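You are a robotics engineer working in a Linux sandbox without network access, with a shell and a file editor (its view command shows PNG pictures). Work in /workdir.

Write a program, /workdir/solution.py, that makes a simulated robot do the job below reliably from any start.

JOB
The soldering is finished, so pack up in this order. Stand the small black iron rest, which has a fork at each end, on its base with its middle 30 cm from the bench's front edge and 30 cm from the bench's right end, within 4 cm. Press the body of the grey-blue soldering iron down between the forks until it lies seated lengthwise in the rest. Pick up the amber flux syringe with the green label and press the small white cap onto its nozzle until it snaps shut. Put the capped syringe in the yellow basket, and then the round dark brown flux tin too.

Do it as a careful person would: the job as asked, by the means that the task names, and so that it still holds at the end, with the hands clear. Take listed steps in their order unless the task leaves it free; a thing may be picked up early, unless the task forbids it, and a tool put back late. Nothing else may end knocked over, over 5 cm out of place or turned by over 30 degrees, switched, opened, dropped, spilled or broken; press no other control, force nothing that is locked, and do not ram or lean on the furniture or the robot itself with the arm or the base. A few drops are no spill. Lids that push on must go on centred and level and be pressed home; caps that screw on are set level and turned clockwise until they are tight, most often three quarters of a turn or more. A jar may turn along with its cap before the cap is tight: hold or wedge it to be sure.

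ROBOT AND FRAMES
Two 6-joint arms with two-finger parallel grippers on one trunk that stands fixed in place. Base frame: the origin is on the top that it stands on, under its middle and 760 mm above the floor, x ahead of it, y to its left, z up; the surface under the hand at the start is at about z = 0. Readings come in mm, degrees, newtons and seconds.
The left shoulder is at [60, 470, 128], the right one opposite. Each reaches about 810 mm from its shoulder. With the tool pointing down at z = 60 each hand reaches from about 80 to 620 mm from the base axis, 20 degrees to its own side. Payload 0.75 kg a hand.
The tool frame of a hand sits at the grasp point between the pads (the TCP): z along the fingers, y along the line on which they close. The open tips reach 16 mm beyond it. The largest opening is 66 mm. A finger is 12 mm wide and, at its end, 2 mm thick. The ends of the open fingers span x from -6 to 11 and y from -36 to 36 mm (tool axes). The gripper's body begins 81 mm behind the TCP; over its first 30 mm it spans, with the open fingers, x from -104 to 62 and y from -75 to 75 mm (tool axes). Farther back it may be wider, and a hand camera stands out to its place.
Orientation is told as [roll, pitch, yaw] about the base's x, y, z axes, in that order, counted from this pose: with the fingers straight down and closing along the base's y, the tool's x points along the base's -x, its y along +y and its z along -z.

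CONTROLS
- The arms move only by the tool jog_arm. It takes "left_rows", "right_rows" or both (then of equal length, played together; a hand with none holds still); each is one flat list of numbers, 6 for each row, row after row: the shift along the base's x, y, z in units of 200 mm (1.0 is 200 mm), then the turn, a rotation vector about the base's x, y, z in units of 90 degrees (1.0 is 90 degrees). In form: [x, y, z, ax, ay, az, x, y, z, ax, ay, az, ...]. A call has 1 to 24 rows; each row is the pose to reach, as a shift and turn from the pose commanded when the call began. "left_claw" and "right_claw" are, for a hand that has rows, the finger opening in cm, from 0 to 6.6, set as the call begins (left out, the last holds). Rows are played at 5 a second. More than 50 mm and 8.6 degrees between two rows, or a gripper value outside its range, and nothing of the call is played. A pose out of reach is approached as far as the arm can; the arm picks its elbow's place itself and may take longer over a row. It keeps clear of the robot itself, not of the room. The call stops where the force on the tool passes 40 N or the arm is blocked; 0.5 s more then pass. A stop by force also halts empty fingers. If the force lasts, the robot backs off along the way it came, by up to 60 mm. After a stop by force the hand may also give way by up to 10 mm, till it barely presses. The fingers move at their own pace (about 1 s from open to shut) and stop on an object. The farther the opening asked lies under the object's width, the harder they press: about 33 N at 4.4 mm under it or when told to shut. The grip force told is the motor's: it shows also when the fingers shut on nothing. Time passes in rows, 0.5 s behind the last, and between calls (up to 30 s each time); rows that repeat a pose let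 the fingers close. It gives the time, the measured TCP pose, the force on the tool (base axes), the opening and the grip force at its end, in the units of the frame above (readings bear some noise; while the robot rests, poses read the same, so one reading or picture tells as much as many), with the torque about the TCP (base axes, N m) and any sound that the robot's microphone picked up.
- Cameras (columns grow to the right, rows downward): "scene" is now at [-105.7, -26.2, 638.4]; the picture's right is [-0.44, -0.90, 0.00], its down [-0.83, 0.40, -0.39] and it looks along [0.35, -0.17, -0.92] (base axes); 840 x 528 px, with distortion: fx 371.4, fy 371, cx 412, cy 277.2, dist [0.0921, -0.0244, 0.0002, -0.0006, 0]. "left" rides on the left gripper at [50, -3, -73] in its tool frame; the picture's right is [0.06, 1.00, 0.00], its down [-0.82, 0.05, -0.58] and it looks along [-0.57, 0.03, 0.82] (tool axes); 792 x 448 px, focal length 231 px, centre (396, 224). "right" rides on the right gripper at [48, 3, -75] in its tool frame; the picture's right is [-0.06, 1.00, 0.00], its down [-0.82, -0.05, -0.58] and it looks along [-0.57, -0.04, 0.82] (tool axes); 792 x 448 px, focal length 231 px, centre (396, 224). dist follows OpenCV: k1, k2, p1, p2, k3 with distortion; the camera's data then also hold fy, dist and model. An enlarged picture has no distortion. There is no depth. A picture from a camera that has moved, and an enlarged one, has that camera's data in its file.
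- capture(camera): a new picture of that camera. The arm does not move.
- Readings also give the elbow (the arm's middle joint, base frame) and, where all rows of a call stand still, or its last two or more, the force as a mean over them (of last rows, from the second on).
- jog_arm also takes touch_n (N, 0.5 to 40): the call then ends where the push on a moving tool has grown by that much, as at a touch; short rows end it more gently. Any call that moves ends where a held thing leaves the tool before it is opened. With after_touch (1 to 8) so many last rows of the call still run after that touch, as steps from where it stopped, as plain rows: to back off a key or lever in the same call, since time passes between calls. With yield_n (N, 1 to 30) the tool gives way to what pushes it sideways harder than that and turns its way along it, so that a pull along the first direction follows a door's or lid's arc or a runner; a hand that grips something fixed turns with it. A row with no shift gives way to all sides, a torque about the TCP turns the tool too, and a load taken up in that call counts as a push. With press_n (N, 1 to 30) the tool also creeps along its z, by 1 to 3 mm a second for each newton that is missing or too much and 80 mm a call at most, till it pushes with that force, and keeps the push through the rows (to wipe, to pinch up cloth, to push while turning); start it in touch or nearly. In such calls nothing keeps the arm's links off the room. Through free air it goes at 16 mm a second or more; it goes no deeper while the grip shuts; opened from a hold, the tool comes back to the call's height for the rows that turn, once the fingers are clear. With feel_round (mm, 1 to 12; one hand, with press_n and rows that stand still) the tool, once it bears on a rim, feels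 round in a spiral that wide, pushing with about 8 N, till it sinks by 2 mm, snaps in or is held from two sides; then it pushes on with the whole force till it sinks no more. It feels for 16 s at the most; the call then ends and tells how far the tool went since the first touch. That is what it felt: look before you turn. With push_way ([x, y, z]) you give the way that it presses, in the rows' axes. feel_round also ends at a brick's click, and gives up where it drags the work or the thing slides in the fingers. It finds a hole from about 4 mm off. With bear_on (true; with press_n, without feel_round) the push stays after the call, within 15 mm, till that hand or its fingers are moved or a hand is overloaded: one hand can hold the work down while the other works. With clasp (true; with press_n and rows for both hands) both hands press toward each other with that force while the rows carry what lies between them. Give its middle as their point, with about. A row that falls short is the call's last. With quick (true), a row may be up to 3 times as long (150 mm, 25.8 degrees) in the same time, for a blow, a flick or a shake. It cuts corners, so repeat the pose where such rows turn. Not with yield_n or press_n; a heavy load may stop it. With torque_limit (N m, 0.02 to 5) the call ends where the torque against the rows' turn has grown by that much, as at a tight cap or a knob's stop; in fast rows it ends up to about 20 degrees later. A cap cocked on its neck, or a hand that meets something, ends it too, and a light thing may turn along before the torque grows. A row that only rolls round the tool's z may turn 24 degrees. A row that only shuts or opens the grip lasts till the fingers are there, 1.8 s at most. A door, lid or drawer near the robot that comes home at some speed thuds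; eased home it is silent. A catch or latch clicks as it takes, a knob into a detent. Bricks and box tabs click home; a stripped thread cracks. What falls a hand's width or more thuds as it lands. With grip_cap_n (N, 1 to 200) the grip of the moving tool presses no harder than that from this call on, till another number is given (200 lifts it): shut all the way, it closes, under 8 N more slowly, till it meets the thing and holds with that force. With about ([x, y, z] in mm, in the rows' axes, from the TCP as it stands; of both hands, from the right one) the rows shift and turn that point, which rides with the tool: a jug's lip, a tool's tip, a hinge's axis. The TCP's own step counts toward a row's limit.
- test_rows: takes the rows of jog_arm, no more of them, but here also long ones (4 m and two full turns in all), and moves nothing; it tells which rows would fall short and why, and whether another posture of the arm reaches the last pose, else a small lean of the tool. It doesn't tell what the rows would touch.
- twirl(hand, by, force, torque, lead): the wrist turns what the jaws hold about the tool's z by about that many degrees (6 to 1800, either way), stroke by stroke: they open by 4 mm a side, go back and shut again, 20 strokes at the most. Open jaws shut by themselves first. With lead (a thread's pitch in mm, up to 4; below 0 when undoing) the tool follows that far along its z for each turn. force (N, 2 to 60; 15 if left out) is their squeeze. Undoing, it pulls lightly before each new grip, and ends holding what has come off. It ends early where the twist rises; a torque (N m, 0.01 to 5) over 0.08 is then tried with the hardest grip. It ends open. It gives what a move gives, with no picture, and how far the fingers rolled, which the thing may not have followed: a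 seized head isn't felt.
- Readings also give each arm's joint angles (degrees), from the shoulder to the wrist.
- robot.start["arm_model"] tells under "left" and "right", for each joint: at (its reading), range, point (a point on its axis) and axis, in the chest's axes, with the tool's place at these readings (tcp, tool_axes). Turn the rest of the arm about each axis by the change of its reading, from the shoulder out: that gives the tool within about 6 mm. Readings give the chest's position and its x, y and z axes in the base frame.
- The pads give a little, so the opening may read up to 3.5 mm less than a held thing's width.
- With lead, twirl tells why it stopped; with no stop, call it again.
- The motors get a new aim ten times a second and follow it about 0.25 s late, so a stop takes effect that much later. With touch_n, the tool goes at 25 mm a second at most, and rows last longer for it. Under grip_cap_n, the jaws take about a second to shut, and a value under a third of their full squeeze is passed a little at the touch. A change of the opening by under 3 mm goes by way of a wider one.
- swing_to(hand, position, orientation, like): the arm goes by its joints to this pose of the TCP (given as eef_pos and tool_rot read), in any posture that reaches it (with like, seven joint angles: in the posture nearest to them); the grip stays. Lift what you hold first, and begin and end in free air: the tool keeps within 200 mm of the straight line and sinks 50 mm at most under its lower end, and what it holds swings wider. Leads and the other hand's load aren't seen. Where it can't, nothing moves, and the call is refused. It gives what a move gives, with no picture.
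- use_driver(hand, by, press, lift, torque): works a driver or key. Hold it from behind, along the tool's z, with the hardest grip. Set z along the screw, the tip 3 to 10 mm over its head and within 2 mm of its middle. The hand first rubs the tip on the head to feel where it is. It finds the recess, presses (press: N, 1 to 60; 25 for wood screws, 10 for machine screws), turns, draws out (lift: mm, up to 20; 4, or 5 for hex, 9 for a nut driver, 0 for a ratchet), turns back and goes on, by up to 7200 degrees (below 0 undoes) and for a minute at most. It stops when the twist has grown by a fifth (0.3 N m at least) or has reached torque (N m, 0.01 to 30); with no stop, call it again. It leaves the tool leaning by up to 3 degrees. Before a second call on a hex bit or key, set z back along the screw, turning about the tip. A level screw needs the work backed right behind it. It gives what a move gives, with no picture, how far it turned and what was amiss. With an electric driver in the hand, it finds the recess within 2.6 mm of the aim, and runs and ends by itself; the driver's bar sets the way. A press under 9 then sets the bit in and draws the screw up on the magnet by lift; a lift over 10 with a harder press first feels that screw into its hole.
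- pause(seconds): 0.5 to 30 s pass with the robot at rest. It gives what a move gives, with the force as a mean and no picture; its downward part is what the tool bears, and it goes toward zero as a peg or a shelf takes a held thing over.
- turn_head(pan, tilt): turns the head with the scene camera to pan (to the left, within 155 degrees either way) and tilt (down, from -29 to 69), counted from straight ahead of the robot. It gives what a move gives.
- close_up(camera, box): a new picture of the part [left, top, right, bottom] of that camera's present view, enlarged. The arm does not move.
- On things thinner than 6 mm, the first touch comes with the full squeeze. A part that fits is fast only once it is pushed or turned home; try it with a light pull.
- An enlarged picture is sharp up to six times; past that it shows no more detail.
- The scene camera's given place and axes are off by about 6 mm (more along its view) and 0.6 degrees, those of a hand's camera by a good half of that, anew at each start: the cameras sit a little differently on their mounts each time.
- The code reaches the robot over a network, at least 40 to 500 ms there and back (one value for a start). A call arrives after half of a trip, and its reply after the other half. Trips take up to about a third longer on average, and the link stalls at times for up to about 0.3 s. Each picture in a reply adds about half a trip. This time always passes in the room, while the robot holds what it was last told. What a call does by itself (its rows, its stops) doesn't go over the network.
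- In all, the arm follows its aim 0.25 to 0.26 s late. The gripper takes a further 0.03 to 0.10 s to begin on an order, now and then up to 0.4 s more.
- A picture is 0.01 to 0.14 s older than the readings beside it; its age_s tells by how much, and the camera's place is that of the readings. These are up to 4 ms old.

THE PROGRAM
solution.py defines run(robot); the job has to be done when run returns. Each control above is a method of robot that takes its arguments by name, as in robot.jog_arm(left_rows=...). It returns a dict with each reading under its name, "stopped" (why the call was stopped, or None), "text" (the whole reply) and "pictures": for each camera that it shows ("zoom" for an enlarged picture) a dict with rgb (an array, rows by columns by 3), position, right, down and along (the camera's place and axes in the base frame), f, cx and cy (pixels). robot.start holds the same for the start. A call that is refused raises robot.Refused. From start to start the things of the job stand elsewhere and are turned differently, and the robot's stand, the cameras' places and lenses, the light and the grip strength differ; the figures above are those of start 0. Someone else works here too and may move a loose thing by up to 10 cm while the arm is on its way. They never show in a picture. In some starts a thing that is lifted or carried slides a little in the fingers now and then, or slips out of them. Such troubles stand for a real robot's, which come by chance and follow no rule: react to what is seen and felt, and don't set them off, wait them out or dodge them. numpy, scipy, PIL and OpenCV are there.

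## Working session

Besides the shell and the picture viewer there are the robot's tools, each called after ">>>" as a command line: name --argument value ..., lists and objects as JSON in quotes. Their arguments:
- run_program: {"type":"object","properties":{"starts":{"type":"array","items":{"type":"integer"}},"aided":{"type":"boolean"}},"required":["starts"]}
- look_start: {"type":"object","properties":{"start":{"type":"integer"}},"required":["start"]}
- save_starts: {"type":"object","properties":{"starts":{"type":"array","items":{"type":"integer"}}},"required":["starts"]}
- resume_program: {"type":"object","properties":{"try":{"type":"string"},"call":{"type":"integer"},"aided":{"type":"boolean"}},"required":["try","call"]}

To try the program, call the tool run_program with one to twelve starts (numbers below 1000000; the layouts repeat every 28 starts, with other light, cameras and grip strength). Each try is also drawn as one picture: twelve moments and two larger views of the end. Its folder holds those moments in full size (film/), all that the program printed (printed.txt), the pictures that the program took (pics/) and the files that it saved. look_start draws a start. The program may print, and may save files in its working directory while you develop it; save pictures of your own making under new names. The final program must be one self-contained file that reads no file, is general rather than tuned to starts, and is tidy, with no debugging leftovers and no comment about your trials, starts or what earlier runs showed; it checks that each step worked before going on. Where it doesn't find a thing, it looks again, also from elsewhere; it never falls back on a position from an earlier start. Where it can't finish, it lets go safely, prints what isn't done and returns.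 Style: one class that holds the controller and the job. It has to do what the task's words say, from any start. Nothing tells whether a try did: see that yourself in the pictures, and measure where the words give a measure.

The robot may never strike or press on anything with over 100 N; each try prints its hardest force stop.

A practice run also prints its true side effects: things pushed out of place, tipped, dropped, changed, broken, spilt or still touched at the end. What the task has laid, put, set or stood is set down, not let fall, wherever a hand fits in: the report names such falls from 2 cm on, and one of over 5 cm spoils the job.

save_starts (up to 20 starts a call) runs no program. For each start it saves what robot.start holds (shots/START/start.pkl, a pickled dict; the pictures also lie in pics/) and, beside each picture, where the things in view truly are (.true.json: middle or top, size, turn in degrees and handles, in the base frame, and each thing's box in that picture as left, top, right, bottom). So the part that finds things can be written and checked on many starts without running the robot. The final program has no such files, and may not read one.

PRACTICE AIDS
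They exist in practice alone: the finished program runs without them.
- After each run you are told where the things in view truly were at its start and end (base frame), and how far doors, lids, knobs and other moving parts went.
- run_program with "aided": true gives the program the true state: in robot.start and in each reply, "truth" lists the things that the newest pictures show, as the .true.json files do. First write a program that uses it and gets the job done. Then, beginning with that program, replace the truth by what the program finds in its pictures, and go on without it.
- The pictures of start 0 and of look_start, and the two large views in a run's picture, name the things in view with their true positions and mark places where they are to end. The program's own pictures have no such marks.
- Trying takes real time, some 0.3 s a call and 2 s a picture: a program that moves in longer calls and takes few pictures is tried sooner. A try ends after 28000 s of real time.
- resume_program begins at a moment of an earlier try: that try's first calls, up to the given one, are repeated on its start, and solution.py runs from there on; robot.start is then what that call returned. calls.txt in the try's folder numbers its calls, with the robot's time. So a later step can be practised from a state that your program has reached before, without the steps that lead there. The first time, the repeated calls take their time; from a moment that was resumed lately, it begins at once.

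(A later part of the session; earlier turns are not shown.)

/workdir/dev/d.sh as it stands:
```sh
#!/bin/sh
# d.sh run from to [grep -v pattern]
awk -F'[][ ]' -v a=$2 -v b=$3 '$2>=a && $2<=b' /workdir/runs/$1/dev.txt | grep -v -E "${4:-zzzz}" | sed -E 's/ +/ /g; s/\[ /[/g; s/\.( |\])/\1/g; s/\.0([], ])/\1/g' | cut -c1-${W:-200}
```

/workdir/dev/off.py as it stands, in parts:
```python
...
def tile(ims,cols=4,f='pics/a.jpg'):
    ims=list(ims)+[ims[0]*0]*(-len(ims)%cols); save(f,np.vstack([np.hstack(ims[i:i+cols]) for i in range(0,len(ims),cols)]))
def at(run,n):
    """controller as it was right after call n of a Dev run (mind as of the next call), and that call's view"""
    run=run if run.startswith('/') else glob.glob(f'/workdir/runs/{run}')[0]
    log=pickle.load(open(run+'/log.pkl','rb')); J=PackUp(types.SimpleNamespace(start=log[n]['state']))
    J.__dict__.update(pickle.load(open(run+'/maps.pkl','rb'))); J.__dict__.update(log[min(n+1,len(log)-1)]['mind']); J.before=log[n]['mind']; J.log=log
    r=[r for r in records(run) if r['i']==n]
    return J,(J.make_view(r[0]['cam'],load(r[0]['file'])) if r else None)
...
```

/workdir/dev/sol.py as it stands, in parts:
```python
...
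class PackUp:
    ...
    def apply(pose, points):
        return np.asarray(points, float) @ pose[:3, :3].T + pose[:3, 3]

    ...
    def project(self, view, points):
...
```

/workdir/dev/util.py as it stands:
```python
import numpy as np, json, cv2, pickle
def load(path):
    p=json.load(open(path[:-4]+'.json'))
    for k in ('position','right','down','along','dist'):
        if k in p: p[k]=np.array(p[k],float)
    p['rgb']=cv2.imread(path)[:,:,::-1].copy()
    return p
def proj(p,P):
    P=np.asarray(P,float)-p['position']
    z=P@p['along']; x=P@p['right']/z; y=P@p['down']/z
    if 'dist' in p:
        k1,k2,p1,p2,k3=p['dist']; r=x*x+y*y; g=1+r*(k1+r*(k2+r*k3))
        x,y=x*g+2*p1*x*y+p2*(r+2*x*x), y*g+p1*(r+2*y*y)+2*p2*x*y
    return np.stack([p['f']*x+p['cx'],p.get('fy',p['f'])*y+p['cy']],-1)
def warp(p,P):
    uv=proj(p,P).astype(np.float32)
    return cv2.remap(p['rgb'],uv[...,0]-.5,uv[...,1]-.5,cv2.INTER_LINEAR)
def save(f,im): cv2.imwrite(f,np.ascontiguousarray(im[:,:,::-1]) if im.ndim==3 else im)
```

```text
truly, parts that move: power bank button slides from 0 (shut) to 2 (open) mm: -0 at the start, -0 to -0 on the way, -0 at the end; charger power button slides from 0 (shut) to 2 (open) mm: -0 at the start, -0 to -0 on the way, -0 at the end; soldering iron power button slides from 0 (shut) to 2 (open) mm: -0 at the start, -0 to -0 on the way, -0 at the end; hot plate dial turns from -50 (shut) to 50 (open) degrees: -50 at the start, -50 to -50 on the way, -50 at the end; charger lid turns from 0 (shut) to 105 (open) degrees: -0 at the start, -0 to -0 on the way, -0 at the end; hot plate power button slides from 0 (shut) to 2 (open) mm: -0 at the start, -0 to -0 on the way, -0 at the end; left phone screw turns from 0 (shut) to 1080 (open) degrees: 1080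 at the start, 1080 to 1080 on the way, 1080 at the end
Looking again, because the right arm was stopped: stopped in row 8 (right hand): the held thing left the tool; the commanded pose is now the measured one
Looking again, because the tin is not seen in the basket

start 83: the program ran to its end; ended at 457 s after 215 calls; force stops 0; side effects: none; picture: runs/025_start83/film.png
truly, at the start (base frame, mm): soldering iron rest middle [311.0, -137.0, 14.0], turned -74.0 degrees; cordless soldering iron middle [24.0, -286.0, 9.0], turned -85.0 degrees; iron rest top [313.0, -143.0, 18.0], turned -74.0 degrees; flux syringe middle [121.0, -166.0, 9.0], turned -81.0 degrees; yellow basket middle [275.0, 120.0, 47.0], turned -90.0 degrees; burnt flux tin middle [147.0, -69.0, 5.0], turned -67.0 degrees; yellow tester screwdriver middle [408.0, 471.0, 9.0], turned 40.0 degrees; green precision screwdriver middle [475.0, 421.0, 10.0], turned -6.0 degrees; charging board middle [280.0, -370.0, 3.0], turned -90.0 degrees; yellow precision screwdriver middle [471.0, 465.0, 10.0], turned -156.0 degrees; power bank button middle [364.0, -395.0, 19.0], slid to -0.0 (shut 0.0, open 2.0); black SIM tray middle [461.0, 480.0, 3.0], turned 118.0 degrees; thin grey flex strip middle [470.0, 400.0, 3.0], turned -16.0 degrees; blue rear housing middle [426.0, 590.0, 10.0], turned 48.0 degrees; silver SIM tray middle [512.0, 437.0, 3.0], turned -134.0 degrees; blue repair mat middle [499.0, 473.0, 5.0], turned -90.0 degrees
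truly, at the end (base frame, mm): soldering iron rest middle [237.0, -223.0, 14.0], turned -74.0 degrees; repair bench top [294.0, 117.0, 0.0], turned -90.0 degrees; cordless soldering iron middle [241.0, -234.0, 27.0], turned -75.0 degrees; iron rest top [239.0, -229.0, 18.0], turned -74.0 degrees; flux syringe middle [270.0, 145.0, 36.0], turned -167.0 degrees; yellow basket middle [275.0, 120.0, 47.0], turned -90.0 degrees; burnt flux tin middle [277.0, 185.0, 14.0], turned -21.0 degrees; red opened phone middle [260.0, 300.0, 4.0], turned 0.0 degrees; charging board middle [280.0, -370.0, 3.0], turned -90.0 degrees; long tweezers middle [294.0, 196.0, 98.0], turned -92.0 degrees; power bank button middle [364.0, -395.0, 19.0], slid to -0.0 (shut 0.0, open 2.0); soldering iron power button middle [224.0, -169.0, 36.0], slid to -0.0 (shut 0.0, open 2.0); syringe cap middle [232.0, 134.0, 66.0], turned 135.0 degrees; yellow tester screwdriver middle [408.0, 471.0, 9.0], turned 40.0 degrees; dark rubber block middle [276.0, 116.0, 101.0], turned -87.0 degrees; blue pry tool middle [253.0, 144.0, 9.0], turned -89.0 degrees
truly, parts that move: power bank button slides from 0 (shut) to 2 (open) mm: -0 at the start, -0 to -0 on the way, -0 at the end; soldering iron power button slides from 0 (shut) to 2 (open) mm: -0 at the start, -0 to -0 on the way, -0 at the end; hot plate dial turns from -50 (shut) to 50 (open) degrees: -50 at the start, -50 to -50 on the way, -50 at the end; charger power button slides from 0 (shut) to 2 (open) mm: -0 at the start, -0 to -0 on the way, -0 at the end; charger lid turns from 0 (shut) to 105 (open) degrees: -0 at the start, -0 to -0 on the way, -0 at the end; hot plate power button slides from 0 (shut) to 2 (open) mm: -0 at the start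, -0 to -0 on the way, -0 at the end; left phone screw turns from 0 (shut) to 1080 (open) degrees: 1080 at the start, 1080 to 1080 on the way, 1080 at the end

start 60: the program ran to its end; ended at 491 s after 217 calls; force stops 0; side effects: none; picture: runs/025_start60/film.png
truly, at the start (base frame, mm): soldering iron rest middle [315.0, -252.0, 14.0], turned -57.0 degrees; repair bench top [294.0, 117.0, 0.0], turned -90.0 degrees; cordless soldering iron middle [62.0, -297.0, 9.0], turned -87.0 degrees; iron rest top [318.0, -257.0, 18.0], turned -57.0 degrees; flux syringe middle [121.0, -166.0, 9.0], turned -81.0 degrees; yellow basket middle [275.0, 120.0, 47.0], turned -90.0 degrees; burnt flux tin middle [34.0, 91.0, 5.0], turned 162.0 degrees; yellow tester screwdriver middle [408.0, 471.0, 9.0], turned 40.0 degrees; green precision screwdriver middle [475.0, 421.0, 10.0], turned -6.0 degrees; black SIM tray middle [461.0, 480.0, 3.0], turned 118.0 degrees; blue rear housing middle [426.0, 590.0, 10.0], turned 48.0 degrees; long tweezers middle [294.0, 196.0, 98.0], turned -92.0 degrees; red opened phone middle [260.0, 300.0, 4.0], turned 0.0 degrees; yellow precision screwdriver middle [471.0, 465.0, 10.0], turned -156.0 degrees; thin grey flex strip middle [470.0, 400.0, 3.0], turned -16.0 degrees; charging board middle [280.0, -370.0, 3.0], turned -90.0 degrees
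truly, at the end (base frame, mm): soldering iron rest middle [236.0, -222.0, 14.0], turned -57.0 degrees; repair bench top [294.0, 117.0, 0.0], turned -90.0 degrees; cordless soldering iron middle [242.0, -230.0, 27.0], turned -57.0 degrees; iron rest top [240.0, -227.0, 18.0], turned -57.0 degrees; flux syringe middle [270.0, 156.0, 37.0], turned -174.0 degrees; yellow basket middle [275.0, 120.0, 47.0], turned -90.0 degrees; burnt flux tin middle [283.0, 188.0, 30.0], turned -7.0 degrees; red opened phone middle [260.0, 300.0, 4.0], turned 0.0 degrees; charging board middle [280.0, -370.0, 3.0], turned -90.0 degrees; long tweezers middle [294.0, 196.0, 98.0], turned -92.0 degrees; syringe cap middle [232.0, 148.0, 67.0], turned 100.0 degrees; soldering iron power button middle [205.0, -173.0, 36.0], slid to -0.0 (shut 0.0, open 2.0); yellow tester screwdriver middle [408.0, 471.0, 9.0], turned 40.0 degrees; dark rubber block middle [276.0, 115.0, 101.0], turned -87.0 degrees; blue pry tool middle [254.0, 144.0, 9.0], turned -88.0 degrees; charger power button middle [427.0, -282.0, 25.0], slid to -0.0 (shut 0.0, open 2.0)
truly, parts that move: power bank button slides from 0 (shut) to 2 (open) mm: -0 at the start, -0 to -0 on the way, -0 at the end; right phone screw turns from 0 (shut) to 1080 (open) degrees: 1080 at the start, 1080 to 1080 on the way, 1080 at the end; left phone screw turns from 0 (shut) to 1080 (open) degrees: 1080 at the start, 1080 to 1080 on the way, 1080 at the end; soldering iron power button slides from 0 (shut) to 2 (open) mm: -0 at the start, -0 to -0 on the way, -0 at the end; charger power button slides from 0 (shut) to 2 (open) mm: -0 at the start, -0 to -0 on the way, -0 at the end; charger lid turns from 0 (shut) to 105 (open) degrees: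 -0 at the start, -0 to -0 on the way, -0 at the end; hot plate dial turns from -50 (shut) to 50 (open) degrees: -50 at the start, -50 to -50 on the way, -50 at the end; hot plate power button slides from 0 (shut) to 2 (open) mm: -0 at the start, -0 to -0 on the way, -0 at the end

start 73: the program ran to its end; ended at 574 s after 237 calls; force stops 0; side effects: none; picture: runs/025_start73/film.png
truly, at the start (base frame, mm): soldering iron rest middle [262.0, -200.0, 14.0], turned 33.0 degrees; cordless soldering iron middle [-82.0, -306.0, 9.0], turned 77.0 degrees; iron rest top [267.0, -197.0, 18.0], turned 33.0 degrees; flux syringe middle [21.0, -266.0, 9.0], turned -81.0 degrees; yellow basket middle [174.0, 20.0, 47.0], turned -90.0 degrees; burnt flux tin middle [-90.0, -126.0, 5.0], turned -91.0 degrees; battery charger plug middle [540.0, -430.0, 110.0], turned -90.0 degrees; charger lid middle [387.0, -349.0, 33.0], turned to -0.0 degrees (shut 0.0, open 105.0); charger power button middle [327.0, -382.0, 25.0], slid to -0.0 (shut 0.0, open 2.0); black and silver mid-frame middle [399.0, 469.0, 5.0], turned -26.0 degrees; screen hot plate plug middle [540.0, -260.0, 110.0], turned -90.0 degrees; blue rear housing middle [326.0, 490.0, 10.0], turned 48.0 degrees; wireless power bank middle [345.0, -470.0, 9.0], turned -90.0 degrees; short blue charging board middle [424.0, 526.0, 4.0], turned 121.0 degrees; battery charger middle [375.0, -350.0, 14.0], turned -90.0 degrees; green antenna board middle [435.0, 513.0, 3.0], turned 6.0 degrees
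truly, at the end (base frame, mm): soldering iron rest middle [138.0, -305.0, 14.0], turned 123.0 degrees; repair bench top [194.0, 17.0, 0.0], turned -90.0 degrees; cordless soldering iron middle [132.0, -297.0, 27.0], turned 124.0 degrees; iron rest top [135.0, -300.0, 18.0], turned 123.0 degrees; flux syringe middle [170.0, 46.0, 37.0], turned -169.0 degrees; yellow basket middle [174.0, 20.0, 47.0], turned -90.0 degrees; burnt flux tin middle [140.0, 84.0, 38.0], turned -96.0 degrees; soldering iron power button middle [170.0, -354.0, 36.0], slid to -0.0 (shut 0.0, open 2.0); yellow tester screwdriver middle [308.0, 371.0, 9.0], turned 40.0 degrees; charger power button middle [327.0, -382.0, 25.0], slid to -0.0 (shut 0.0, open 2.0); green precision screwdriver middle [375.0, 321.0, 10.0], turned -6.0 degrees; power bank button middle [264.0, -495.0, 19.0], slid to -0.0 (shut 0.0, open 2.0); charger lid middle [387.0, -349.0, 33.0], turned to -0.0 degrees (shut 0.0, open 105.0); charging board middle [180.0, -470.0, 3.0], turned -90.0 degrees; black SIM tray middle [361.0, 380.0, 3.0], turned 118.0 degrees; battery charger middle [375.0, -350.0, 14.0], turned -90.0 degrees
truly, parts that move: charger lid turns from 0 (shut) to 105 (open) degrees: -0 at the start, -0 to -0 on the way, -0 at the end; charger power button slides from 0 (shut) to 2 (open) mm: -0 at the start, -0 to -0 on the way, -0 at the end; hot plate dial turns from -50 (shut) to 50 (open) degrees: -50 at the start, -50 to -50 on the way, -50 at the end; hot plate power button slides from 0 (shut) to 2 (open) mm: -0 at the start, -0 to -0 on the way, -0 at the end; soldering iron power button slides from 0 (shut) to 2 (open) mm: -0 at the start, -0 to -0 on the way, -0 at the end; power bank button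 slides from 0 (shut) to 2 (open) mm: -0 at the start, -0 to -0 on the way, -0 at the end
Looking again, because the tin is not seen in the basket

start 76: the program ran to its end; ended at 578 s after 293 calls; force stops 0; side effects: none; picture: runs/025_start76/film.png
truly, at the start (base frame, mm): soldering iron rest middle [260.0, -164.0, 14.0], turned 89.0 degrees; repair bench top [244.0, 68.0, 0.0], turned -90.0 degrees; cordless soldering iron middle [-29.0, -330.0, 9.0], turned 162.0 degrees; iron rest top [260.0, -158.0, 18.0], turned 89.0 degrees; flux syringe middle [71.0, -216.0, 9.0], turned -81.0 degrees; yellow basket middle [224.0, 70.0, 47.0], turned -90.0 degrees; burnt flux tin middle [-46.0, -128.0, 5.0], turned 50.0 degrees; yellow tester screwdriver middle [358.0, 421.0, 9.0], turned 40.0 degrees; charger power button middle [377.0, -332.0, 25.0], slid to -0.0 (shut 0.0, open 2.0); blue rear housing middle [376.0, 540.0, 10.0], turned 48.0 degrees; black SIM tray middle [411.0, 430.0, 3.0], turned 118.0 degrees; green precision screwdriver middle [425.0, 371.0, 10.0], turned -6.0 degrees; yellow precision screwdriver middle [421.0, 415.0, 10.0], turned -156.0 degrees; power bank button middle [314.0, -445.0, 19.0], slid to -0.0 (shut 0.0, open 2.0); charger lid middle [437.0, -299.0, 33.0], turned to -0.0 degrees (shut 0.0, open 105.0); black and silver mid-frame middle [449.0, 519.0, 5.0], turned -26.0 degrees
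truly, at the end (base frame, mm): soldering iron rest middle [189.0, -272.0, 14.0], turned 118.0 degrees; repair bench top [244.0, 68.0, 0.0], turned -90.0 degrees; cordless soldering iron middle [185.0, -264.0, 27.0], turned 118.0 degrees; iron rest top [187.0, -267.0, 18.0], turned 118.0 degrees; flux syringe middle [220.0, 99.0, 36.0], turned -166.0 degrees; yellow basket middle [225.0, 70.0, 47.0], turned -90.0 degrees; burnt flux tin middle [226.0, 136.0, 15.0], turned 175.0 degrees; soldering iron power button middle [217.0, -323.0, 36.0], slid to -0.0 (shut 0.0, open 2.0); charging board middle [230.0, -420.0, 3.0], turned -90.0 degrees; power bank button middle [314.0, -445.0, 19.0], slid to -0.0 (shut 0.0, open 2.0); yellow tester screwdriver middle [358.0, 421.0, 9.0], turned 40.0 degrees; red opened phone middle [210.0, 250.0, 4.0], turned 0.0 degrees; charger power button middle [377.0, -332.0, 25.0], slid to -0.0 (shut 0.0, open 2.0); long tweezers middle [244.0, 146.0, 98.0], turned -92.0 degrees; green precision screwdriver middle [425.0, 371.0, 10.0], turned -6.0 degrees; wireless power bank middle [395.0, -420.0, 9.0], turned -90.0 degrees
truly, parts that move: charger power button slides from 0 (shut) to 2 (open) mm: -0 at the start, -0 to -0 on the way, -0 at the end; power bank button slides from 0 (shut) to 2 (open) mm: -0 at the start, -0 to -0 on the way, -0 at the end; charger lid turns from 0 (shut) to 105 (open) degrees: -0 at the start, -0 to -0 on the way, -0 at the end; soldering iron power button slides from 0 (shut) to 2 (open) mm: -0 at the start, -0 to -0 on the way, -0 at the end; hot plate dial turns from -50 (shut) to 50 (open) degrees: -50 at the start, -50 to -50 on the way, -50 at the end; hot plate power button slides from 0 (shut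) to 2 (open) mm: -0 at the start, -0 to -0 on the way, -0 at the end
Looking again, because the right arm was stopped: stopped in row 7 (right hand): the held thing left the tool; the commanded pose is now the measured one
Looking again, because the right arm was stopped: stopped in row 8 (right hand): the held thing left the tool; the commanded pose is now the measured one

start 64: the program ran to its end; ended at 527 s after 260 calls; force stops 0; side effects: none; picture: runs/025_start64/film.png
truly, at the start (base frame, mm): soldering iron rest middle [296.0, -154.0, 14.0], turned 5.0 degrees; repair bench top [294.0, 67.0, 0.0], turned -90.0 degrees; cordless soldering iron middle [81.0, -313.0, 9.0], turned -18.0 degrees; iron rest top [302.0, -153.0, 18.0], turned 5.0 degrees; flux syringe middle [121.0, -216.0, 9.0], turned -81.0 degrees; yellow basket middle [275.0, 70.0, 47.0], turned -90.0 degrees; burnt flux tin middle [130.0, -64.0, 5.0], turned 16.0 degrees; power bank button middle [364.0, -445.0, 19.0], slid to -0.0 (shut 0.0, open 2.0); charging board middle [280.0, -420.0, 3.0], turned -90.0 degrees; yellow tester screwdriver middle [408.0, 421.0, 9.0], turned 40.0 degrees; charger power button middle [427.0, -332.0, 25.0], slid to -0.0 (shut 0.0, open 2.0); blue rear housing middle [426.0, 540.0, 10.0], turned 48.0 degrees; wireless power bank middle [445.0, -420.0, 9.0], turned -90.0 degrees; charger lid middle [486.0, -299.0, 33.0], turned to -0.0 degrees (shut 0.0, open 105.0); black SIM tray middle [461.0, 430.0, 3.0], turned 118.0 degrees; green precision screwdriver middle [475.0, 371.0, 10.0], turned -6.0 degrees
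truly, at the end (base frame, mm): soldering iron rest middle [236.0, -273.0, 14.0], turned 20.0 degrees; repair bench top [294.0, 67.0, 0.0], turned -90.0 degrees; cordless soldering iron middle [245.0, -271.0, 27.0], turned 19.0 degrees; iron rest top [242.0, -271.0, 18.0], turned 20.0 degrees; flux syringe middle [270.0, 96.0, 36.0], turned -171.0 degrees; yellow basket middle [275.0, 70.0, 47.0], turned -90.0 degrees; burnt flux tin middle [272.0, 135.0, 15.0], turned -36.0 degrees; soldering iron power button middle [181.0, -293.0, 36.0], slid to -0.0 (shut 0.0, open 2.0); charging board middle [280.0, -420.0, 3.0], turned -90.0 degrees; red opened phone middle [260.0, 250.0, 4.0], turned 0.0 degrees; power bank button middle [364.0, -445.0, 19.0], slid to -0.0 (shut 0.0, open 2.0); yellow tester screwdriver middle [408.0, 421.0, 9.0], turned 40.0 degrees; long tweezers middle [294.0, 146.0, 98.0], turned -92.0 degrees; charger power button middle [427.0, -332.0, 25.0], slid to -0.0 (shut 0.0, open 2.0); wireless power bank middle [445.0, -420.0, 9.0], turned -90.0 degrees; green precision screwdriver middle [475.0, 371.0, 10.0], turned -6.0 degrees
truly, parts that move: power bank button slides from 0 (shut) to 2 (open) mm: -0 at the start, -0 to -0 on the way, -0 at the end; charger power button slides from 0 (shut) to 2 (open) mm: -0 at the start, -0 to -0 on the way, -0 at the end; charger lid turns from 0 (shut) to 105 (open) degrees: -0 at the start, -0 to -0 on the way, -0 at the end; soldering iron power button slides from 0 (shut) to 2 (open) mm: -0 at the start, -0 to -0 on the way, -0 at the end; hot plate dial turns from -50 (shut) to 50 (open) degrees: -50 at the start, -50 to -50 on the way, -50 at the end; hot plate power button slides from 0 (shut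) to 2 (open) mm: -0 at the start, -0 to -0 on the way, -0 at the end; left phone screw turns from 0 (shut) to 1080 (open) degrees: 1080 at the start, 1080 to 1080 on the way, 1080 at the end
Looking again, because the tin is not where it was
```

```bash
cd /workdir; cat dev/t35_tin.txt | cut -c1-150; grep -n -E 'TROUBLE' runs/025_start{75,77,78,79,80,81,73,76,64}/dev.txt | cut -c6-120 | awk '!s[$1]++' | head -40
```

```text
tin 7 awkward 0 fail
10 [188. 111.] 72 563s L:tin(2.1,6)/30 z323 R:tin
11 [-52. 120.] 6 310s L:tin z197 R:tin
14 [166.   6.] 8 95s R:tin(1.9,11)/30 R:tin
25 [147. 114.] 19 283s R:tin/30 z87 R:tin
4 [ 70. 166.] 155 316s R:tin/30 z99 R:tin
10 [57. 66.] 65 55s R:tin(1.0,10)/30 z81 R:tin(2.1,14)
11 [-68. 117.] 26 52s L:tin z194 R:tin
025_start75/dev.txt:107:[155 t312] TROUBLE the tin is not where it was
025_start75/dev.txt:124:[189 t380] TROUBLE the tin cannot be found
025_start75/dev.txt:138:[221 t439] TROUBLE the tin cannot be found
025_start75/dev.txt:152:[253 t497] TROUBLE the tin cannot be found
025_start75/dev.txt:167:[286 t555] TROUBLE the tin cannot be found
025_start75/dev.txt:181:[318 t614] TROUBLE the tin cannot be found
025_start75/dev.txt:195:[350 t672] TROUBLE the tin cannot be found
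025_start75/dev.txt:209:[382 t731] TROUBLE the tin cannot be found
025_start75/dev.txt:223:[414 t789] TROUBLE the tin cannot be found
025_start75/dev.txt:237:[446 t846] TROUBLE the tin cannot be found
025_start77/dev.txt:112:[162 t388] TROUBLE there is no room for the syringe in the basket
025_start78/dev.txt:17:[37 t51] TROUBLE the rest is not where it was
025_start78/dev.txt:143:[208 t430] TROUBLE there is no room for the tin in the basket
025_start79/dev.txt:52:[75 t158] TROUBLE the iron is not where it was
025_start79/dev.txt:123:[172 t386] TROUBLE the right hand is held up
025_start80/dev.txt:26:[46 t75] TROUBLE the right arm was stopped: stopped in row 8 (right hand): the held thing le
025_start80/dev.txt:153:[218 t491] TROUBLE there is no room for the tin in the basket
025_start80/dev.txt:163:[237 t537] TROUBLE there is no room for the tin in the basket
025_start80/dev.txt:172:[257 t586] TROUBLE there is no room for the tin in the basket
025_start80/dev.txt:179:[275 t630] TROUBLE the left arm was stopped: stopped in row 16 (left hand): the held thing 
025_start81/dev.txt:111:[160 t391] TROUBLE the right arm was stopped: stopped in row 8 (right hand): the held thing
025_start81/dev.txt:158:[230 t579] TROUBLE the tin is not seen in the basket
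025_start73/dev.txt:152:[218 t546] TROUBLE the tin is not seen in the basket
025_start76/dev.txt:26:[44 t62] TROUBLE the right arm was stopped: stopped in row 7 (right hand): the held thing le
025_start76/dev.txt:52:[76 t113] TROUBLE the right arm was stopped: stopped in row 8 (right hand): the held thing l
025_start64/dev.txt:124:[175 t348] TROUBLE the tin is not where it was
```

View /workdir/runs/025_start75/film.png

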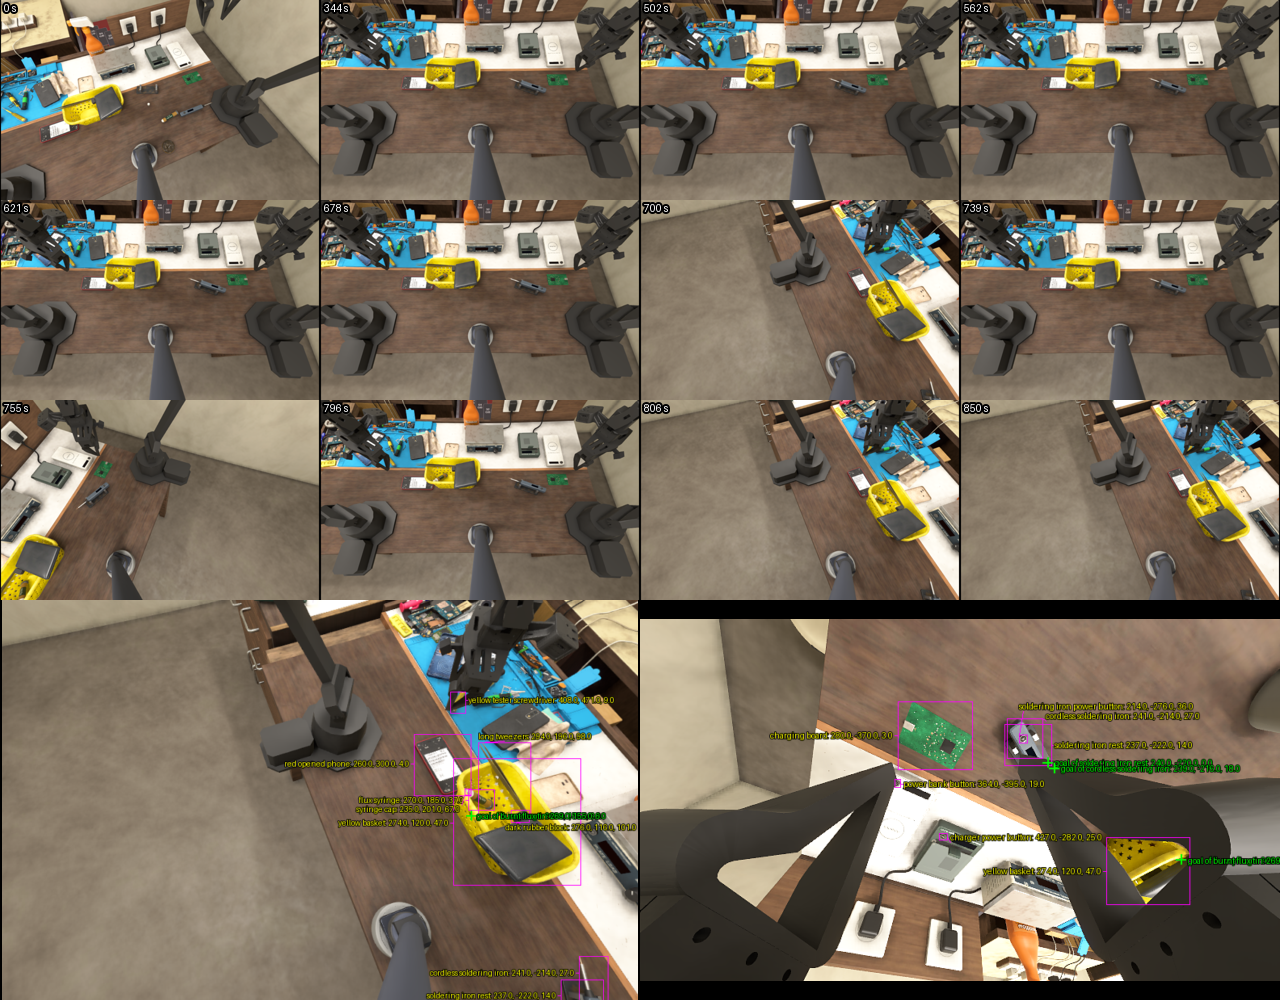

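```bash
cd /workdir && W=170 dev/d.sh 025_start75 140 190; cat dev/v.py; cat dev/off.py | head -60; ls runs/025_start75/pics | sed -n '150,215p' | grep png | tr '\n' ' '
```

```text
[140 t272] fit load syringe q (0.61,) at [202 183 171] moved [-1.5 0.3 2.2 2.7 2.3 1.4]
[140 t272] fit place basket q (0.88,) at [274 119 -1] moved [0.7 0.1 -1.3 -0.2 0.3 1 ]
[141 t276] slide left [11.5 -1.9 -19.6] left [-0 -1.2 0.5 -0.2 0.1 0.2] F [-0.8, 0.3, 4.6] 
[142 t278] slide left [32.5 -1 -56.5] left [0.8 -0.3 0.8 -0 0.1 0.2] F [-1.6, 0.6, 3.4] 
[143 t281] slide left [23.6 -0.2 -39.1] left [-0.7 -0.2 -0.2 -0.2 -0.2 -0.2] F [-0.3, -1.5, 5] 
[144 t282] claw left 23 -> 22.6 0.1 at [249 191.5 63.5]
[145 t287] slide left [-65.5 -1.1 116.5] left [-0.2 1.8 -1 -0 -0 -0.2] F [1.7, -1, -8.3] 
[146 t288] claw left 66 -> 65.9 0.1 at [183.5 188.3 181.7]
[147 t292] travel left [230 360 178.2] rpy[180 0 147] q [33 -29 124 -0 85 -0] left [0.8 -1.5 1.6 0.2 -1.1 0.1]
[149 t292] yellow 1 18064 19044
[150 t295] travel left [254.5 229 182.7] rpy[180 20 105] q [44 -21 119 11 65 -34] left [0.3 0.9 -0.5 0.7 0 -0.1]
[151 t295] yellow 2 13244 12729
[152 t299] travel left [230 360 178.2] rpy[180 0 147] q [33 -29 124 -0 85 -0] left [1.8 -2 0.7 -0.7 -0.3 0.5]
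[153 t306] claw right 66 -> 65.9 0.2 at [227.9 -360.7 180.8]
[154 t312] travel right [1.9 -106 46.2] rpy[-180 0 -120] q [99 10 110 0 60 39] left [-1.1 -0.5 1.1 -0.6 0.5 -0.2]
[155 t312] TROUBLE the tin is not where it was
[155 t312] fit place tin q (43, 0.08, 0.46, 0.43) at [2 -106 5] moved [0 0 0 0 0 0]
[156 t319] slide right [-1 -1.2 0.8] left [1.3 0.6 0.2 0.2 -0.2 0.2] F [1.5, -12.9, -1] 
[157 t321] slide left [3.1 -3.4 0.9] left [-2.1 0.7 -1 0.2 0.3 -0.1] F [-8, 4, -4.6] 
[158 t327] travel right [230 -360 178.2] rpy[-180 0 -147] q [33 -29 124 0 85 -0] left [-0.7 0.9 -1.1 0.6 -0.5 -0.2]
[160 t327] fit spot True basket q (4, 0.65, 0.65, 0.65) at [273 119 0]
[162 t327] fit confirm True iron q (0.72,) at [230 -243 25] moved [1 -0.4 -0 -0 -0 -0.4]
[164 t327] fit confirm True rest q (0.84,) at [238 -223 -0] moved [0.7 -0.4 0 -0 0 0.2]
[172 t343] fit confirm False tin q (0.01,)
[178 t353] travel right [100 -170 180] rpy[180 0 -120] q [82 -10 107 0 83 22] left [-1.2 -2 1.5 -0.6 0.2 0.3]
[180 t357] travel right [230 -360 178.2] rpy[-180 0 -147] q [33 -29 124 0 85 -0] left [2.2 1.2 -0.2 0.1 -0.3 -0.2]
[181 t360] travel right [300 -170 180] rpy[180 0 -120] q [51 5 89 0 85 -9] left [-2.2 -0.9 0.1 -0.4 0.6 0.3]
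[183 t364] travel right [230 -360 178.2] rpy[-180 0 -147] q [33 -29 124 0 85 -0] left [0.1 0.2 -0.1 -0.1 -0.3 -0.3]
[184 t368] travel left [100 170 180] rpy[-180 0 120] q [82 -10 107 -0 83 22] left [-2 3.1 -1.6 0.3 0.7 -0.4]
[186 t373] travel left [230 360 178.2] rpy[180 0 147] q [33 -29 124 -0 85 -0] left [0.6 -2.7 1 -0.2 -0.9 0.2]
[187 t376] travel left [300 170 180] rpy[-180 0 120] q [51 5 89 -0 85 -9] left [-2.2 1.1 0.1 0.4 0.6 -0 ]
[189 t380] travel left [230 360 178.2] rpy[180 0 147] q [33 -29 124 -0 85 -0] left [2.2 -0.8 0.2 -0.2 -0.5 0.2]
[189 t380] TROUBLE the tin cannot be found
[190 t382] slide right [1.4 1.3 0.7] left [0.3 -0.4 -0.4 0 0.1 -0.2] F [-3.9, -4.2, -5.5] 
from off import *
ims=[]
for a in sys.argv[2:]:
    run,ns=a.split(':')
    for n in map(int,ns.split(',')):
        J,v=at(run,n); print(run,n,v['camera'],J.opening('left'),J.opening('right'),J.state['right_grasp_force'])
        im=v['rgb'].astype(np.uint8); s=min(594/im.shape[1],336/im.shape[0]); im=cv2.resize(im,None,fx=s,fy=s,interpolation=cv2.INTER_AREA); o=np.zeros((336,594,3),np.uint8); o[:im.shape[0],:im.shape[1]]=im; ims.append(o)
tile(ims,int(sys.argv[1]))
import sys,glob,time,pickle,types; sys.path.insert(0,'/workdir/dev')
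from util import load,save
from sol import *
np.set_printoptions(suppress=True,linewidth=200,precision=2)
def records(run):
    log=[l for l in pickle.load(open(run+'/log.pkl','rb'))]
    out=[]; F={c:iter(sorted(glob.glob(f'{run}/pics/*_{c}.png'),key=lambda f:int(f.split('/')[-1].split('_')[0]))) for c in ('scene','left','right','zoom')}
    for i,l in enumerate(log):
        if i==0 and not glob.glob(run+'/pics/000_*'): continue
        for c in l['pics']:
            out.append(dict(l,i=i,file=next(F[c],None),cam=c if c!='zoom' else l['kw']['camera'],zoom=c=='zoom'))
    return out
def view(J,r):
    J.state.update(r['state']); return J.make_view(r['cam'],load(r['file']))
def boot(run,n=5):
    R=records(run)
    J=PackUp(types.SimpleNamespace(start=R[0]['state']))
    S=[r for r in R if r['cam']=='scene' and not r['zoom']]
    S=S[1:6] if len(S)>5 else ([S[0]]*2+S[1:])[-5:]
    it=iter(S); J.look_round=lambda *a: view(J,next(it))
    J.calibrate_head(); del J.look_round
    return J,R
def draw(J,v,items,pad=25,size=None):
    im=v['rgb'].astype(np.uint8).copy()
    P=[J.project(v,J.outline(p,T,v,v.get('screens',[]))[0]) for p,T in items]; A=np.vstack(P+[J.project(v,items[0][1][:3,3])[None]])
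    lo=np.clip(A.min(0)-pad,0,np.array(im.shape[1::-1])-20).astype(int); hi=np.maximum(A.max(0)+pad,lo+20).astype(int)
    im=im[lo[1]:hi[1],lo[0]:hi[0]]; size=size or 380; s=size/max(im.shape[:2]); im=cv2.resize(im,None,fx=s,fy=s,interpolation=cv2.INTER_CUBIC)
    for p,c in zip(P,[(0,255,0),(255,0,255),(0,255,255),(255,0,0)]):
        for u,w in (p-lo+.5)*s-.5: cv2.circle(im,(int(round(u)),int(round(w))),1,c,-1)
    o=np.zeros((size,size,3),np.uint8); o[:im.shape[0],:im.shape[1]]=im[:size,:size]; return o
def tile(ims,cols=4,f='pics/a.jpg'):
    ims=list(ims)+[ims[0]*0]*(-len(ims)%cols); save(f,np.vstack([np.hstack(ims[i:i+cols]) for i in range(0,len(ims),cols)]))
def at(run,n):
    """controller as it was right after call n of a Dev run (mind as of the next call), and that call's view"""
    run=run if run.startswith('/') else glob.glob(f'/workdir/runs/{run}')[0]
    log=pickle.load(open(run+'/log.pkl','rb')); J=PackUp(types.SimpleNamespace(start=log[n]['state']))
    J.__dict__.update(pickle.load(open(run+'/maps.pkl','rb'))); J.__dict__.update(log[min(n+1,len(log)-1)]['mind']); J.before=log[n]['mind']; J.log=log
    r=[r for r in records(run) if r['i']==n]
    return J,(J.make_view(r[0]['cam'],load(r[0]['file'])) if r else None)
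def show(p): return f"{p[:3, 3].round(1)} rpy{Rotation.from_matrix(p[:3, :3]).as_euler('xyz', degrees=True).round(1)}"
205_scene.png 207_right.png 210_right.png 214_left.png 217_left.png 222_scene.png 223_zoom.png 224_scene.png 225_zoom.png 226_scene.png 227_zoom.png 228_scene.png 230_scene.png 232_scene.png 234_scene.png 236_scene.png 238_scene.png 240_right.png 243_right.png 246_left.png 250_left.png 255_scene.png 256_zoom.png 257_scene.png 258_zoom.png 259_scene.png 260_zoom.png 261_scene.png 263_scene.png 265_scene.png 267_scene.png 269_scene.png 271_scene.png 
```

```bash
cd /workdir && python dev/v.py 2 025_start75:148,155,179,185; python - <<'E'
import pickle
log=pickle.load(open('/workdir/runs/025_start75/log.pkl','rb'))
for i,l in enumerate(log[:200]):
    t=l['state'].get('text','')
    if 'heard' in t: print(i,[x for x in t.split('\n') if 'heard' in x])
E
```

```text
025_start75 148 scene 65.9 33.5 0.1
025_start75 155 right 65.9 65.9 0.0
025_start75 179 right 65.9 65.9 0.0
025_start75 185 left 65.9 65.9 0.0
131 ['heard: snap']
```

View /workdir/pics/a.jpg

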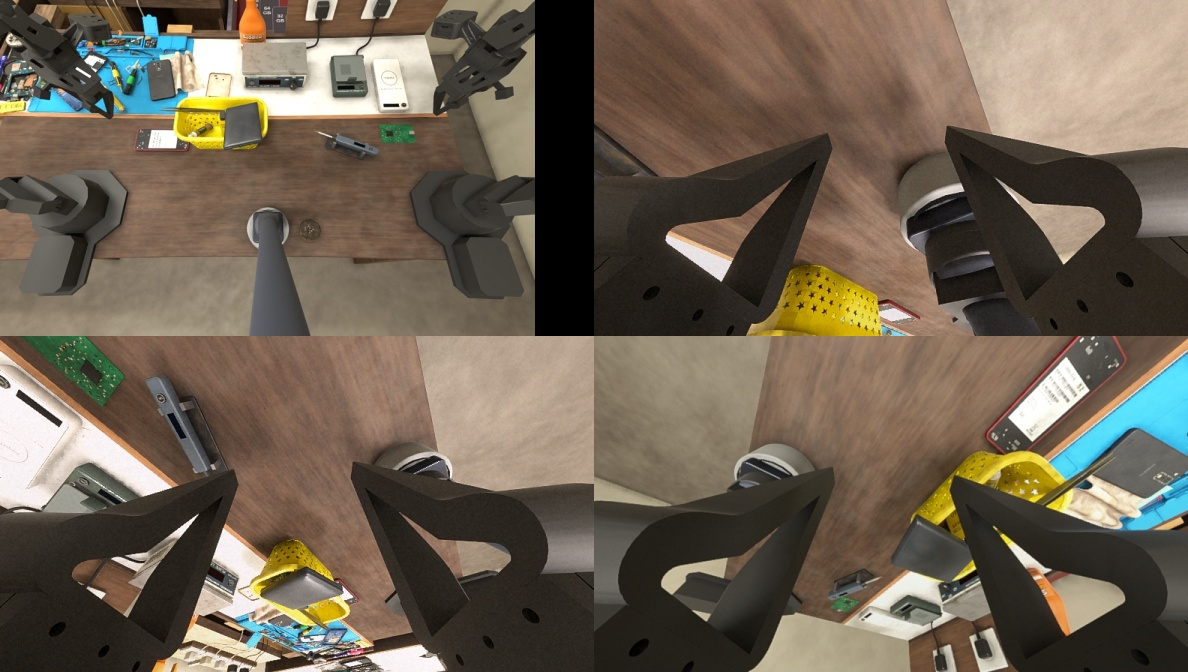

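```bash
cd /workdir && cat > dev/t41.py <<'E'
from off import *
ims=[]
for n in (148,173,174,175,155,179,182,185):
    J,v=at('025_start75',n)
    if v is None: print(n,'none'); continue
    c=J.project(v,np.array([0,0,15.])); r=int(95*v['focal'][0]/J.apply(inv(v['pose']),(0,0,15))[2])
    im=cv2.getRectSubPix(v['rgb'].astype(np.uint8),(2*r,2*r),tuple(map(float,c)))
    ims.append(cv2.resize(im,(300,300),interpolation=cv2.INTER_CUBIC))
tile(ims,4)
E
python dev/t41.py; ls runs/025_start75/ runs/025_start75/film
```

```text
174 none
runs/025_start75/:
calls.txt
dev.txt
film
film.png
log.pkl
maps.pkl
pics
printed.txt
solution.py

runs/025_start75/film:
00_0s.png
01_344s.png
02_502s.png
03_562s.png
04_621s.png
05_678s.png
06_700s.png
07_739s.png
08_755s.png
09_796s.png
10_806s.png
11_850s.png
```

View /workdir/pics/a.jpg

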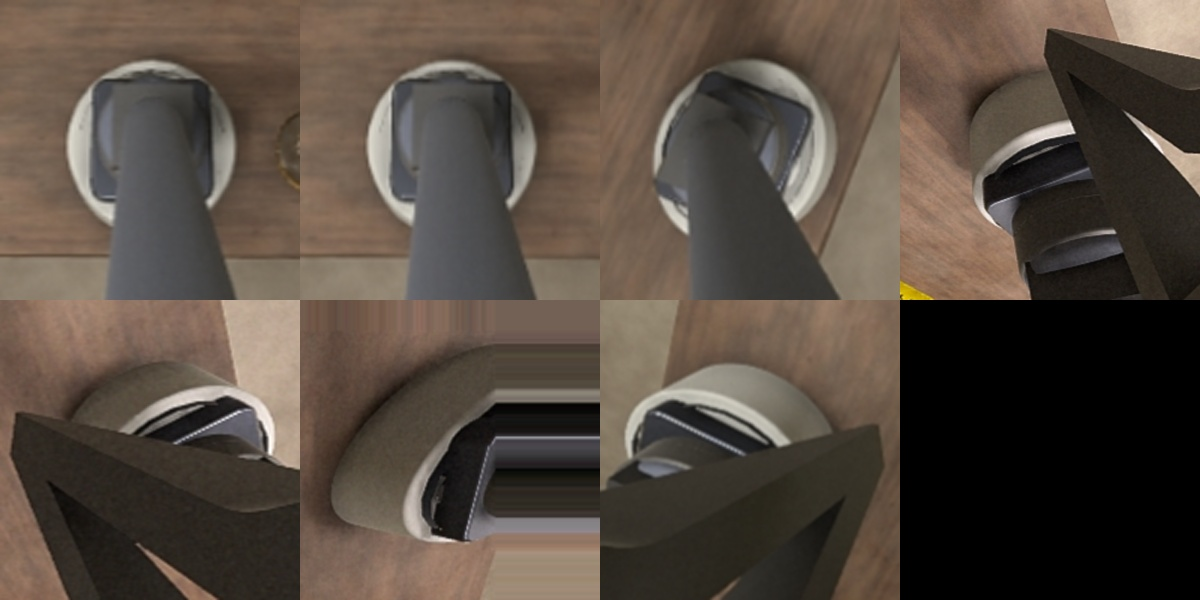

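```bash
cd /workdir && export W=150; echo 77; dev/d.sh 025_start77 159 163; dev/d.sh 025_start77 195 216 'slide|claw'; echo 78; dev/d.sh 025_start78 198 232 'slide|claw|confirm'; echo 80; dev/d.sh 025_start80 208 385 'slide|claw|confirm'
```

```text
77
[161 t388] travel left [184.7 169.6 181.3] rpy[180 -10 180] q [61 -3 100 9 88 60] left [0.2 0.2 1.4 0.1 0.2 0 ]
[162 t388] fit load syringe q (19, 0.58, 0.64, 0.52) at [207 169 172] moved [0.2 0.9 2.1 -0.1 -3.1 0.8]
[162 t388] fit place basket q (0.53,) at [274 119 -1] moved [-0.8 -1.4 -0.8 0 0 -0.6]
[162 t388] TROUBLE there is no room for the syringe in the basket
[163 t394] slide right [0.8 0.3 1.8] left [0.8 0.9 -1 0.1 0 -0.3] F [-7.3, -5.9, -7.3] 
[195 t470] fit place syringe q (0.69,) at [165 152 9] moved [-0.1 0.3 -0.2 0 0 0 ]
[200 t480] fit load syringe q (0.66,) at [165 152 31] moved [-1.4 -1 1.7 -0.2 -0.7 1.2]
[205 t513] travel left [185.8 153.3 183.4] rpy[-168 -10 -150] q [62 -12 110 10 70 90] left [-0.6 0.5 0.4 -0.2 0.5 0.5]
[206 t513] fit load syringe q (19, 0.59, 0.62, 0.51) at [207 161 174] moved [0 -0.7 -0.3 -0.2 1.4 -1.2]
[206 t513] fit place basket q (0.5,) at [274 122 -0] moved [-1 1.4 -0.1 0.3 -0 0.9]
[213 t538] travel left [230 360 178.2] rpy[180 0 147] q [33 -29 124 -0 85 -0] left [-0 -1.8 -0.6 0.2 -1.8 -0.3]
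[215 t538] yellow 1 18824 17589
[216 t543] travel left [254.2 231.2 183.9] rpy[180 20 105] q [44 -21 119 11 65 -34] left [-0 2.2 0.9 0.2 0.1 0.1]
78
[198 t401] fit load tin q (0.87,) at [247 -97 43] moved [2.2 -1.1 0.7 0.6 1.3 -0 ]
[205 t418] travel right [230 -360 178.2] rpy[-180 0 -147] q [33 -29 124 0 85 -0] left [0.4 -0.1 -1.8 0.9 -0.5 -0 ]
[207 t430] travel left [262.9 194.9 192.1] rpy[168 20 90] q [53 -18 116 3 59 -36] left [-1 -1 -1.4 -0.5 -0.1 -0.3]
[208 t430] fit load tin q (19, 0.58, 0.69, 0.63) at [267 201 182] moved [0.1 8.3 0.8 12 -0.3 5 ]
[208 t430] fit place basket q (0.8,) at [274 119 -2] moved [-0.6 -1.7 -0.2 -0.2 0.2 -0.2]
[208 t430] TROUBLE there is no room for the tin in the basket
[213 t447] travel left [190 355 58] rpy[180 0 -120] q [40 -28 147 0 61 100] left [0.9 0.7 -0.6 0.5 0 -0.3]
[215 t447] fit spot True basket q (4, 0.64, 0.64, 0.64) at [274 120 0]
[226 t472] travel left [237.3 200.2 189.9] rpy[-168 10 180] q [57 -17 114 -2 68 57] left [-1.9 1 -0.3 0.6 -0.6 -0.4]
[227 t472] register left False [0 0 0 0 0 0]
[227 t472] fit load tin q (0.7,) at [236 198 180] moved [3.7 -0.6 1.4 -1.1 -1.1 -0.6]
[227 t472] fit place basket q (0.56,) at [273 120 -0] moved [-0.4 0.2 -0.3 0.1 0.5 -0.8]
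80
[215 t478] travel right [230 -360 178.2] rpy[-180 0 -147] q [33 -29 124 0 85 -0] left [-0.3 -0.3 2.2 -0 0 0.3]
[217 t491] travel left [253.3 134.8 201.4] rpy[-168 0 135] q [53 4 88 12 86 8] left [1.9 0 2.2 -0.4 -0.6 -0 ]
[218 t491] fit load tin q (0.72,) at [251 133 191] moved [-2 -1.1 3.3 -1 -0.3 2 ]
[218 t491] fit place basket q (0.62,) at [274 69 -1] moved [-0.3 -1.6 -1.7 -0.1 0.1 -1.2]
[218 t491] TROUBLE there is no room for the tin in the basket
[222 t504] travel left [215 355 56] rpy[180 0 -120] q [36 -24 144 0 59 96] left [1 0.3 -1.8 0.1 -0.2 -0.2]
[224 t504] fit spot True basket q (4, 0.6, 0.6, 0.6) at [273 72 0]
[236 t537] travel left [230.3 99.5 206.2] rpy[180 10 60] q [61 6 85 9 85 -59] left [-2.2 0.9 0.2 -1.1 -1.6 0.1]
[237 t537] fit load tin q (0.75,) at [232 102 197] moved [1.7 4.5 -2.2 0.9 -0.3 -1.3]
[237 t537] fit place basket q (0.83,) at [274 70 0] moved [1 -1.8 0.4 -0.1 0.1 -0.6]
[237 t537] TROUBLE there is no room for the tin in the basket
[241 t551] travel left [215 355 57.3] rpy[180 0 -120] q [36 -24 144 -0 59 96] left [2.9 1.1 0.8 0.2 -0.2 -0.2]
[244 t553] fit spot True basket q (4, 0.56, 0.56, 0.56) at [273 72 0]
[256 t586] travel left [236.2 105.4 207.5] rpy[168 -10 90] q [72 13 75 -15 97 -20] left [-2.1 0.4 -0.6 -0.8 -1.2 -0.3]
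[257 t586] fit load tin q (0.74,) at [239 111 201] moved [0.6 0.7 1 0.6 0 -3.2]
[257 t586] fit place basket q (0.75,) at [274 70 -1] moved [0.2 -2 -0.8 -0.4 0.3 -0.7]
[257 t586] TROUBLE there is no room for the tin in the basket
[261 t599] travel left [215 355 56.6] rpy[180 0 -120] q [36 -24 144 -0 59 96] left [0.5 1.3 0.4 0.1 0.2 -0.4]
[264 t601] fit spot True basket q (4, 0.54, 0.54, 0.54) at [274 70 0]
[275 t630] jog_arm TEXT ['heard: thud', 'stopped in row 16 (left hand): the held thing left the tool; the commanded pose is now the measured one'] sto
[275 t630] TROUBLE the left arm was stopped: stopped in row 16 (left hand): the held thing left the tool; the commanded pose is now the measured one
[278 t638] travel left [230 360 178.2] rpy[180 0 147] q [33 -29 124 -0 85 -0] left [-0.4 -1 -1.3 -0 -0.3 0.1]
[281 t640] fit spot True basket q (4, 0.55, 0.55, 0.55) at [268 71 0]
[283 t640] fit spot True tin q (4, 0.75, 0.81, 0.81) at [294 372 5]
[295 t670] travel left [294 371.5 68.2] rpy[180 0 -0] q [23 -13 133 0 60 -157] left [2.4 0.5 -0.2 -0.4 -2.1 -0.3]
[296 t670] fit place tin q (43, 0.75, 0.79, 0.79) at [294 372 5] moved [-0.4 0.4 -0.1 -0.3 4.1 -1.5]
[298 t680] travel left [293.3 371.9 46.1] rpy[179.6 4 -1.5] q [22 -8 133 2 59 -161] left [0.1 1.1 0.2 0.5 -0.2 -0.1]
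[299 t680] fit place tin q (0.7,) at [294 371 4] moved [0 -1 -0.5 0.1 0 -0 ]
[301 t683] fit place tin q (0.64,) at [292 373 3] moved [-1.2 1.8 -1.6 -0.1 0.1 0 ]
[305 t690] fit load tin q (0.74,) at [293 374 24] moved [0.5 3.7 -0.2 1 5.5 0.3]
[311 t736] travel left [114.8 -70 26.5] rpy[179.8 -5.5 13.2] q [87 44 57 -6 79 -79] left [-1.5 -0 -0.7 0.3 -0.1 -0.4]
[312 t736] fit load tin q (0.74,) at [117 -70 27] moved [-0.8 0.8 -3.6 -0 0.5 0.3]
[319 t750] fit place tin q (0.86,) at [113 -69 3] moved [-1 0 1.2 0 0 -0 ]
[322 t761] travel left [230 360 178.2] rpy[180 0 147] q [33 -29 124 -0 85 -0] left [-0.9 0.5 2.6 -0.5 -1.1 0.2]
[325 t771] travel right [112.7 -68.5 44.1] rpy[-179.7 0.5 13.6] q [83 16 102 1 62 -111] left [0.9 -1.6 0 0.9 -1.5 0.3]
[326 t771] fit place tin q (0.7,) at [113 -69 3] moved [0 -0.3 0 0.2 -0.3 -0 ]
[328 t774] fit place tin q (0.71,) at [113 -69 3] moved [0.2 0.1 0.3 0.1 -0.3 -0 ]
[332 t782] fit load tin q (0.79,) at [112 -71 24] moved [0.8 -2.7 -0.2 -1 -0.9 0.3]
[337 t798] travel right [215 -120 40] rpy[180 45.2 -20 ] q [45 25 102 41 79 -132] left [0.9 0.9 2.4 -0.4 0.1 -0.3]
[341 t812] travel left [177 -107.9 81.9] rpy[134.9 -0 70.7] q [93 41 65 -47 68 0] left [-1.3 -0.9 1.7 0.1 0 0 ]
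[342 t812] fit load tin q (0.84,) at [217 -120 39] moved [-1.2 0.2 -0.6 -1.6 -4 0.5]
[351 t834] travel right [230 -360 178.2] rpy[-180 0 -147] q [33 -29 124 0 85 -0] left [-0.7 -0.2 0.6 0.7 -0.4 -0.3]
[353 t846] travel left [231.1 106.7 207.8] rpy[168 -10 75] q [73 9 80 -15 92 -33] left [0.7 1.2 -0.8 -0.1 -0 -0.3]
[354 t846] fit load tin q (0.73,) at [232 107 195] moved [3.8 -0.5 -2 2.1 3.4 -1.3]
[354 t846] fit place basket q (0.72,) at [273 69 -0] moved [5.4 -1.1 -0.4 -0.2 0.2 -0.1]
[361 t868] travel left [230 360 178.2] rpy[180 0 147] q [33 -29 124 -0 85 -0] left [0.5 -1.3 0.2 -0.7 -0.4 0.2]
[363 t868] yellow 1 17956 17238
[364 t872] travel left [253.7 179.9 183.6] rpy[180 20 105] q [52 -14 113 9 63 -26] left [-1.1 -0.6 0.4 0.4 -0.1 -0.5]
[365 t872] yellow 2 12664 12295
[366 t877] travel left [230 360 178.2] rpy[180 0 147] q [33 -29 124 -0 85 -0] left [1.7 -0 -1.5 -0.6 -0.2 0.5]
[370 t881] fit spot True basket q (4, 0.56, 0.56, 0.56) at [268 71 0]
[385 t905] cpu 242.124319597
```

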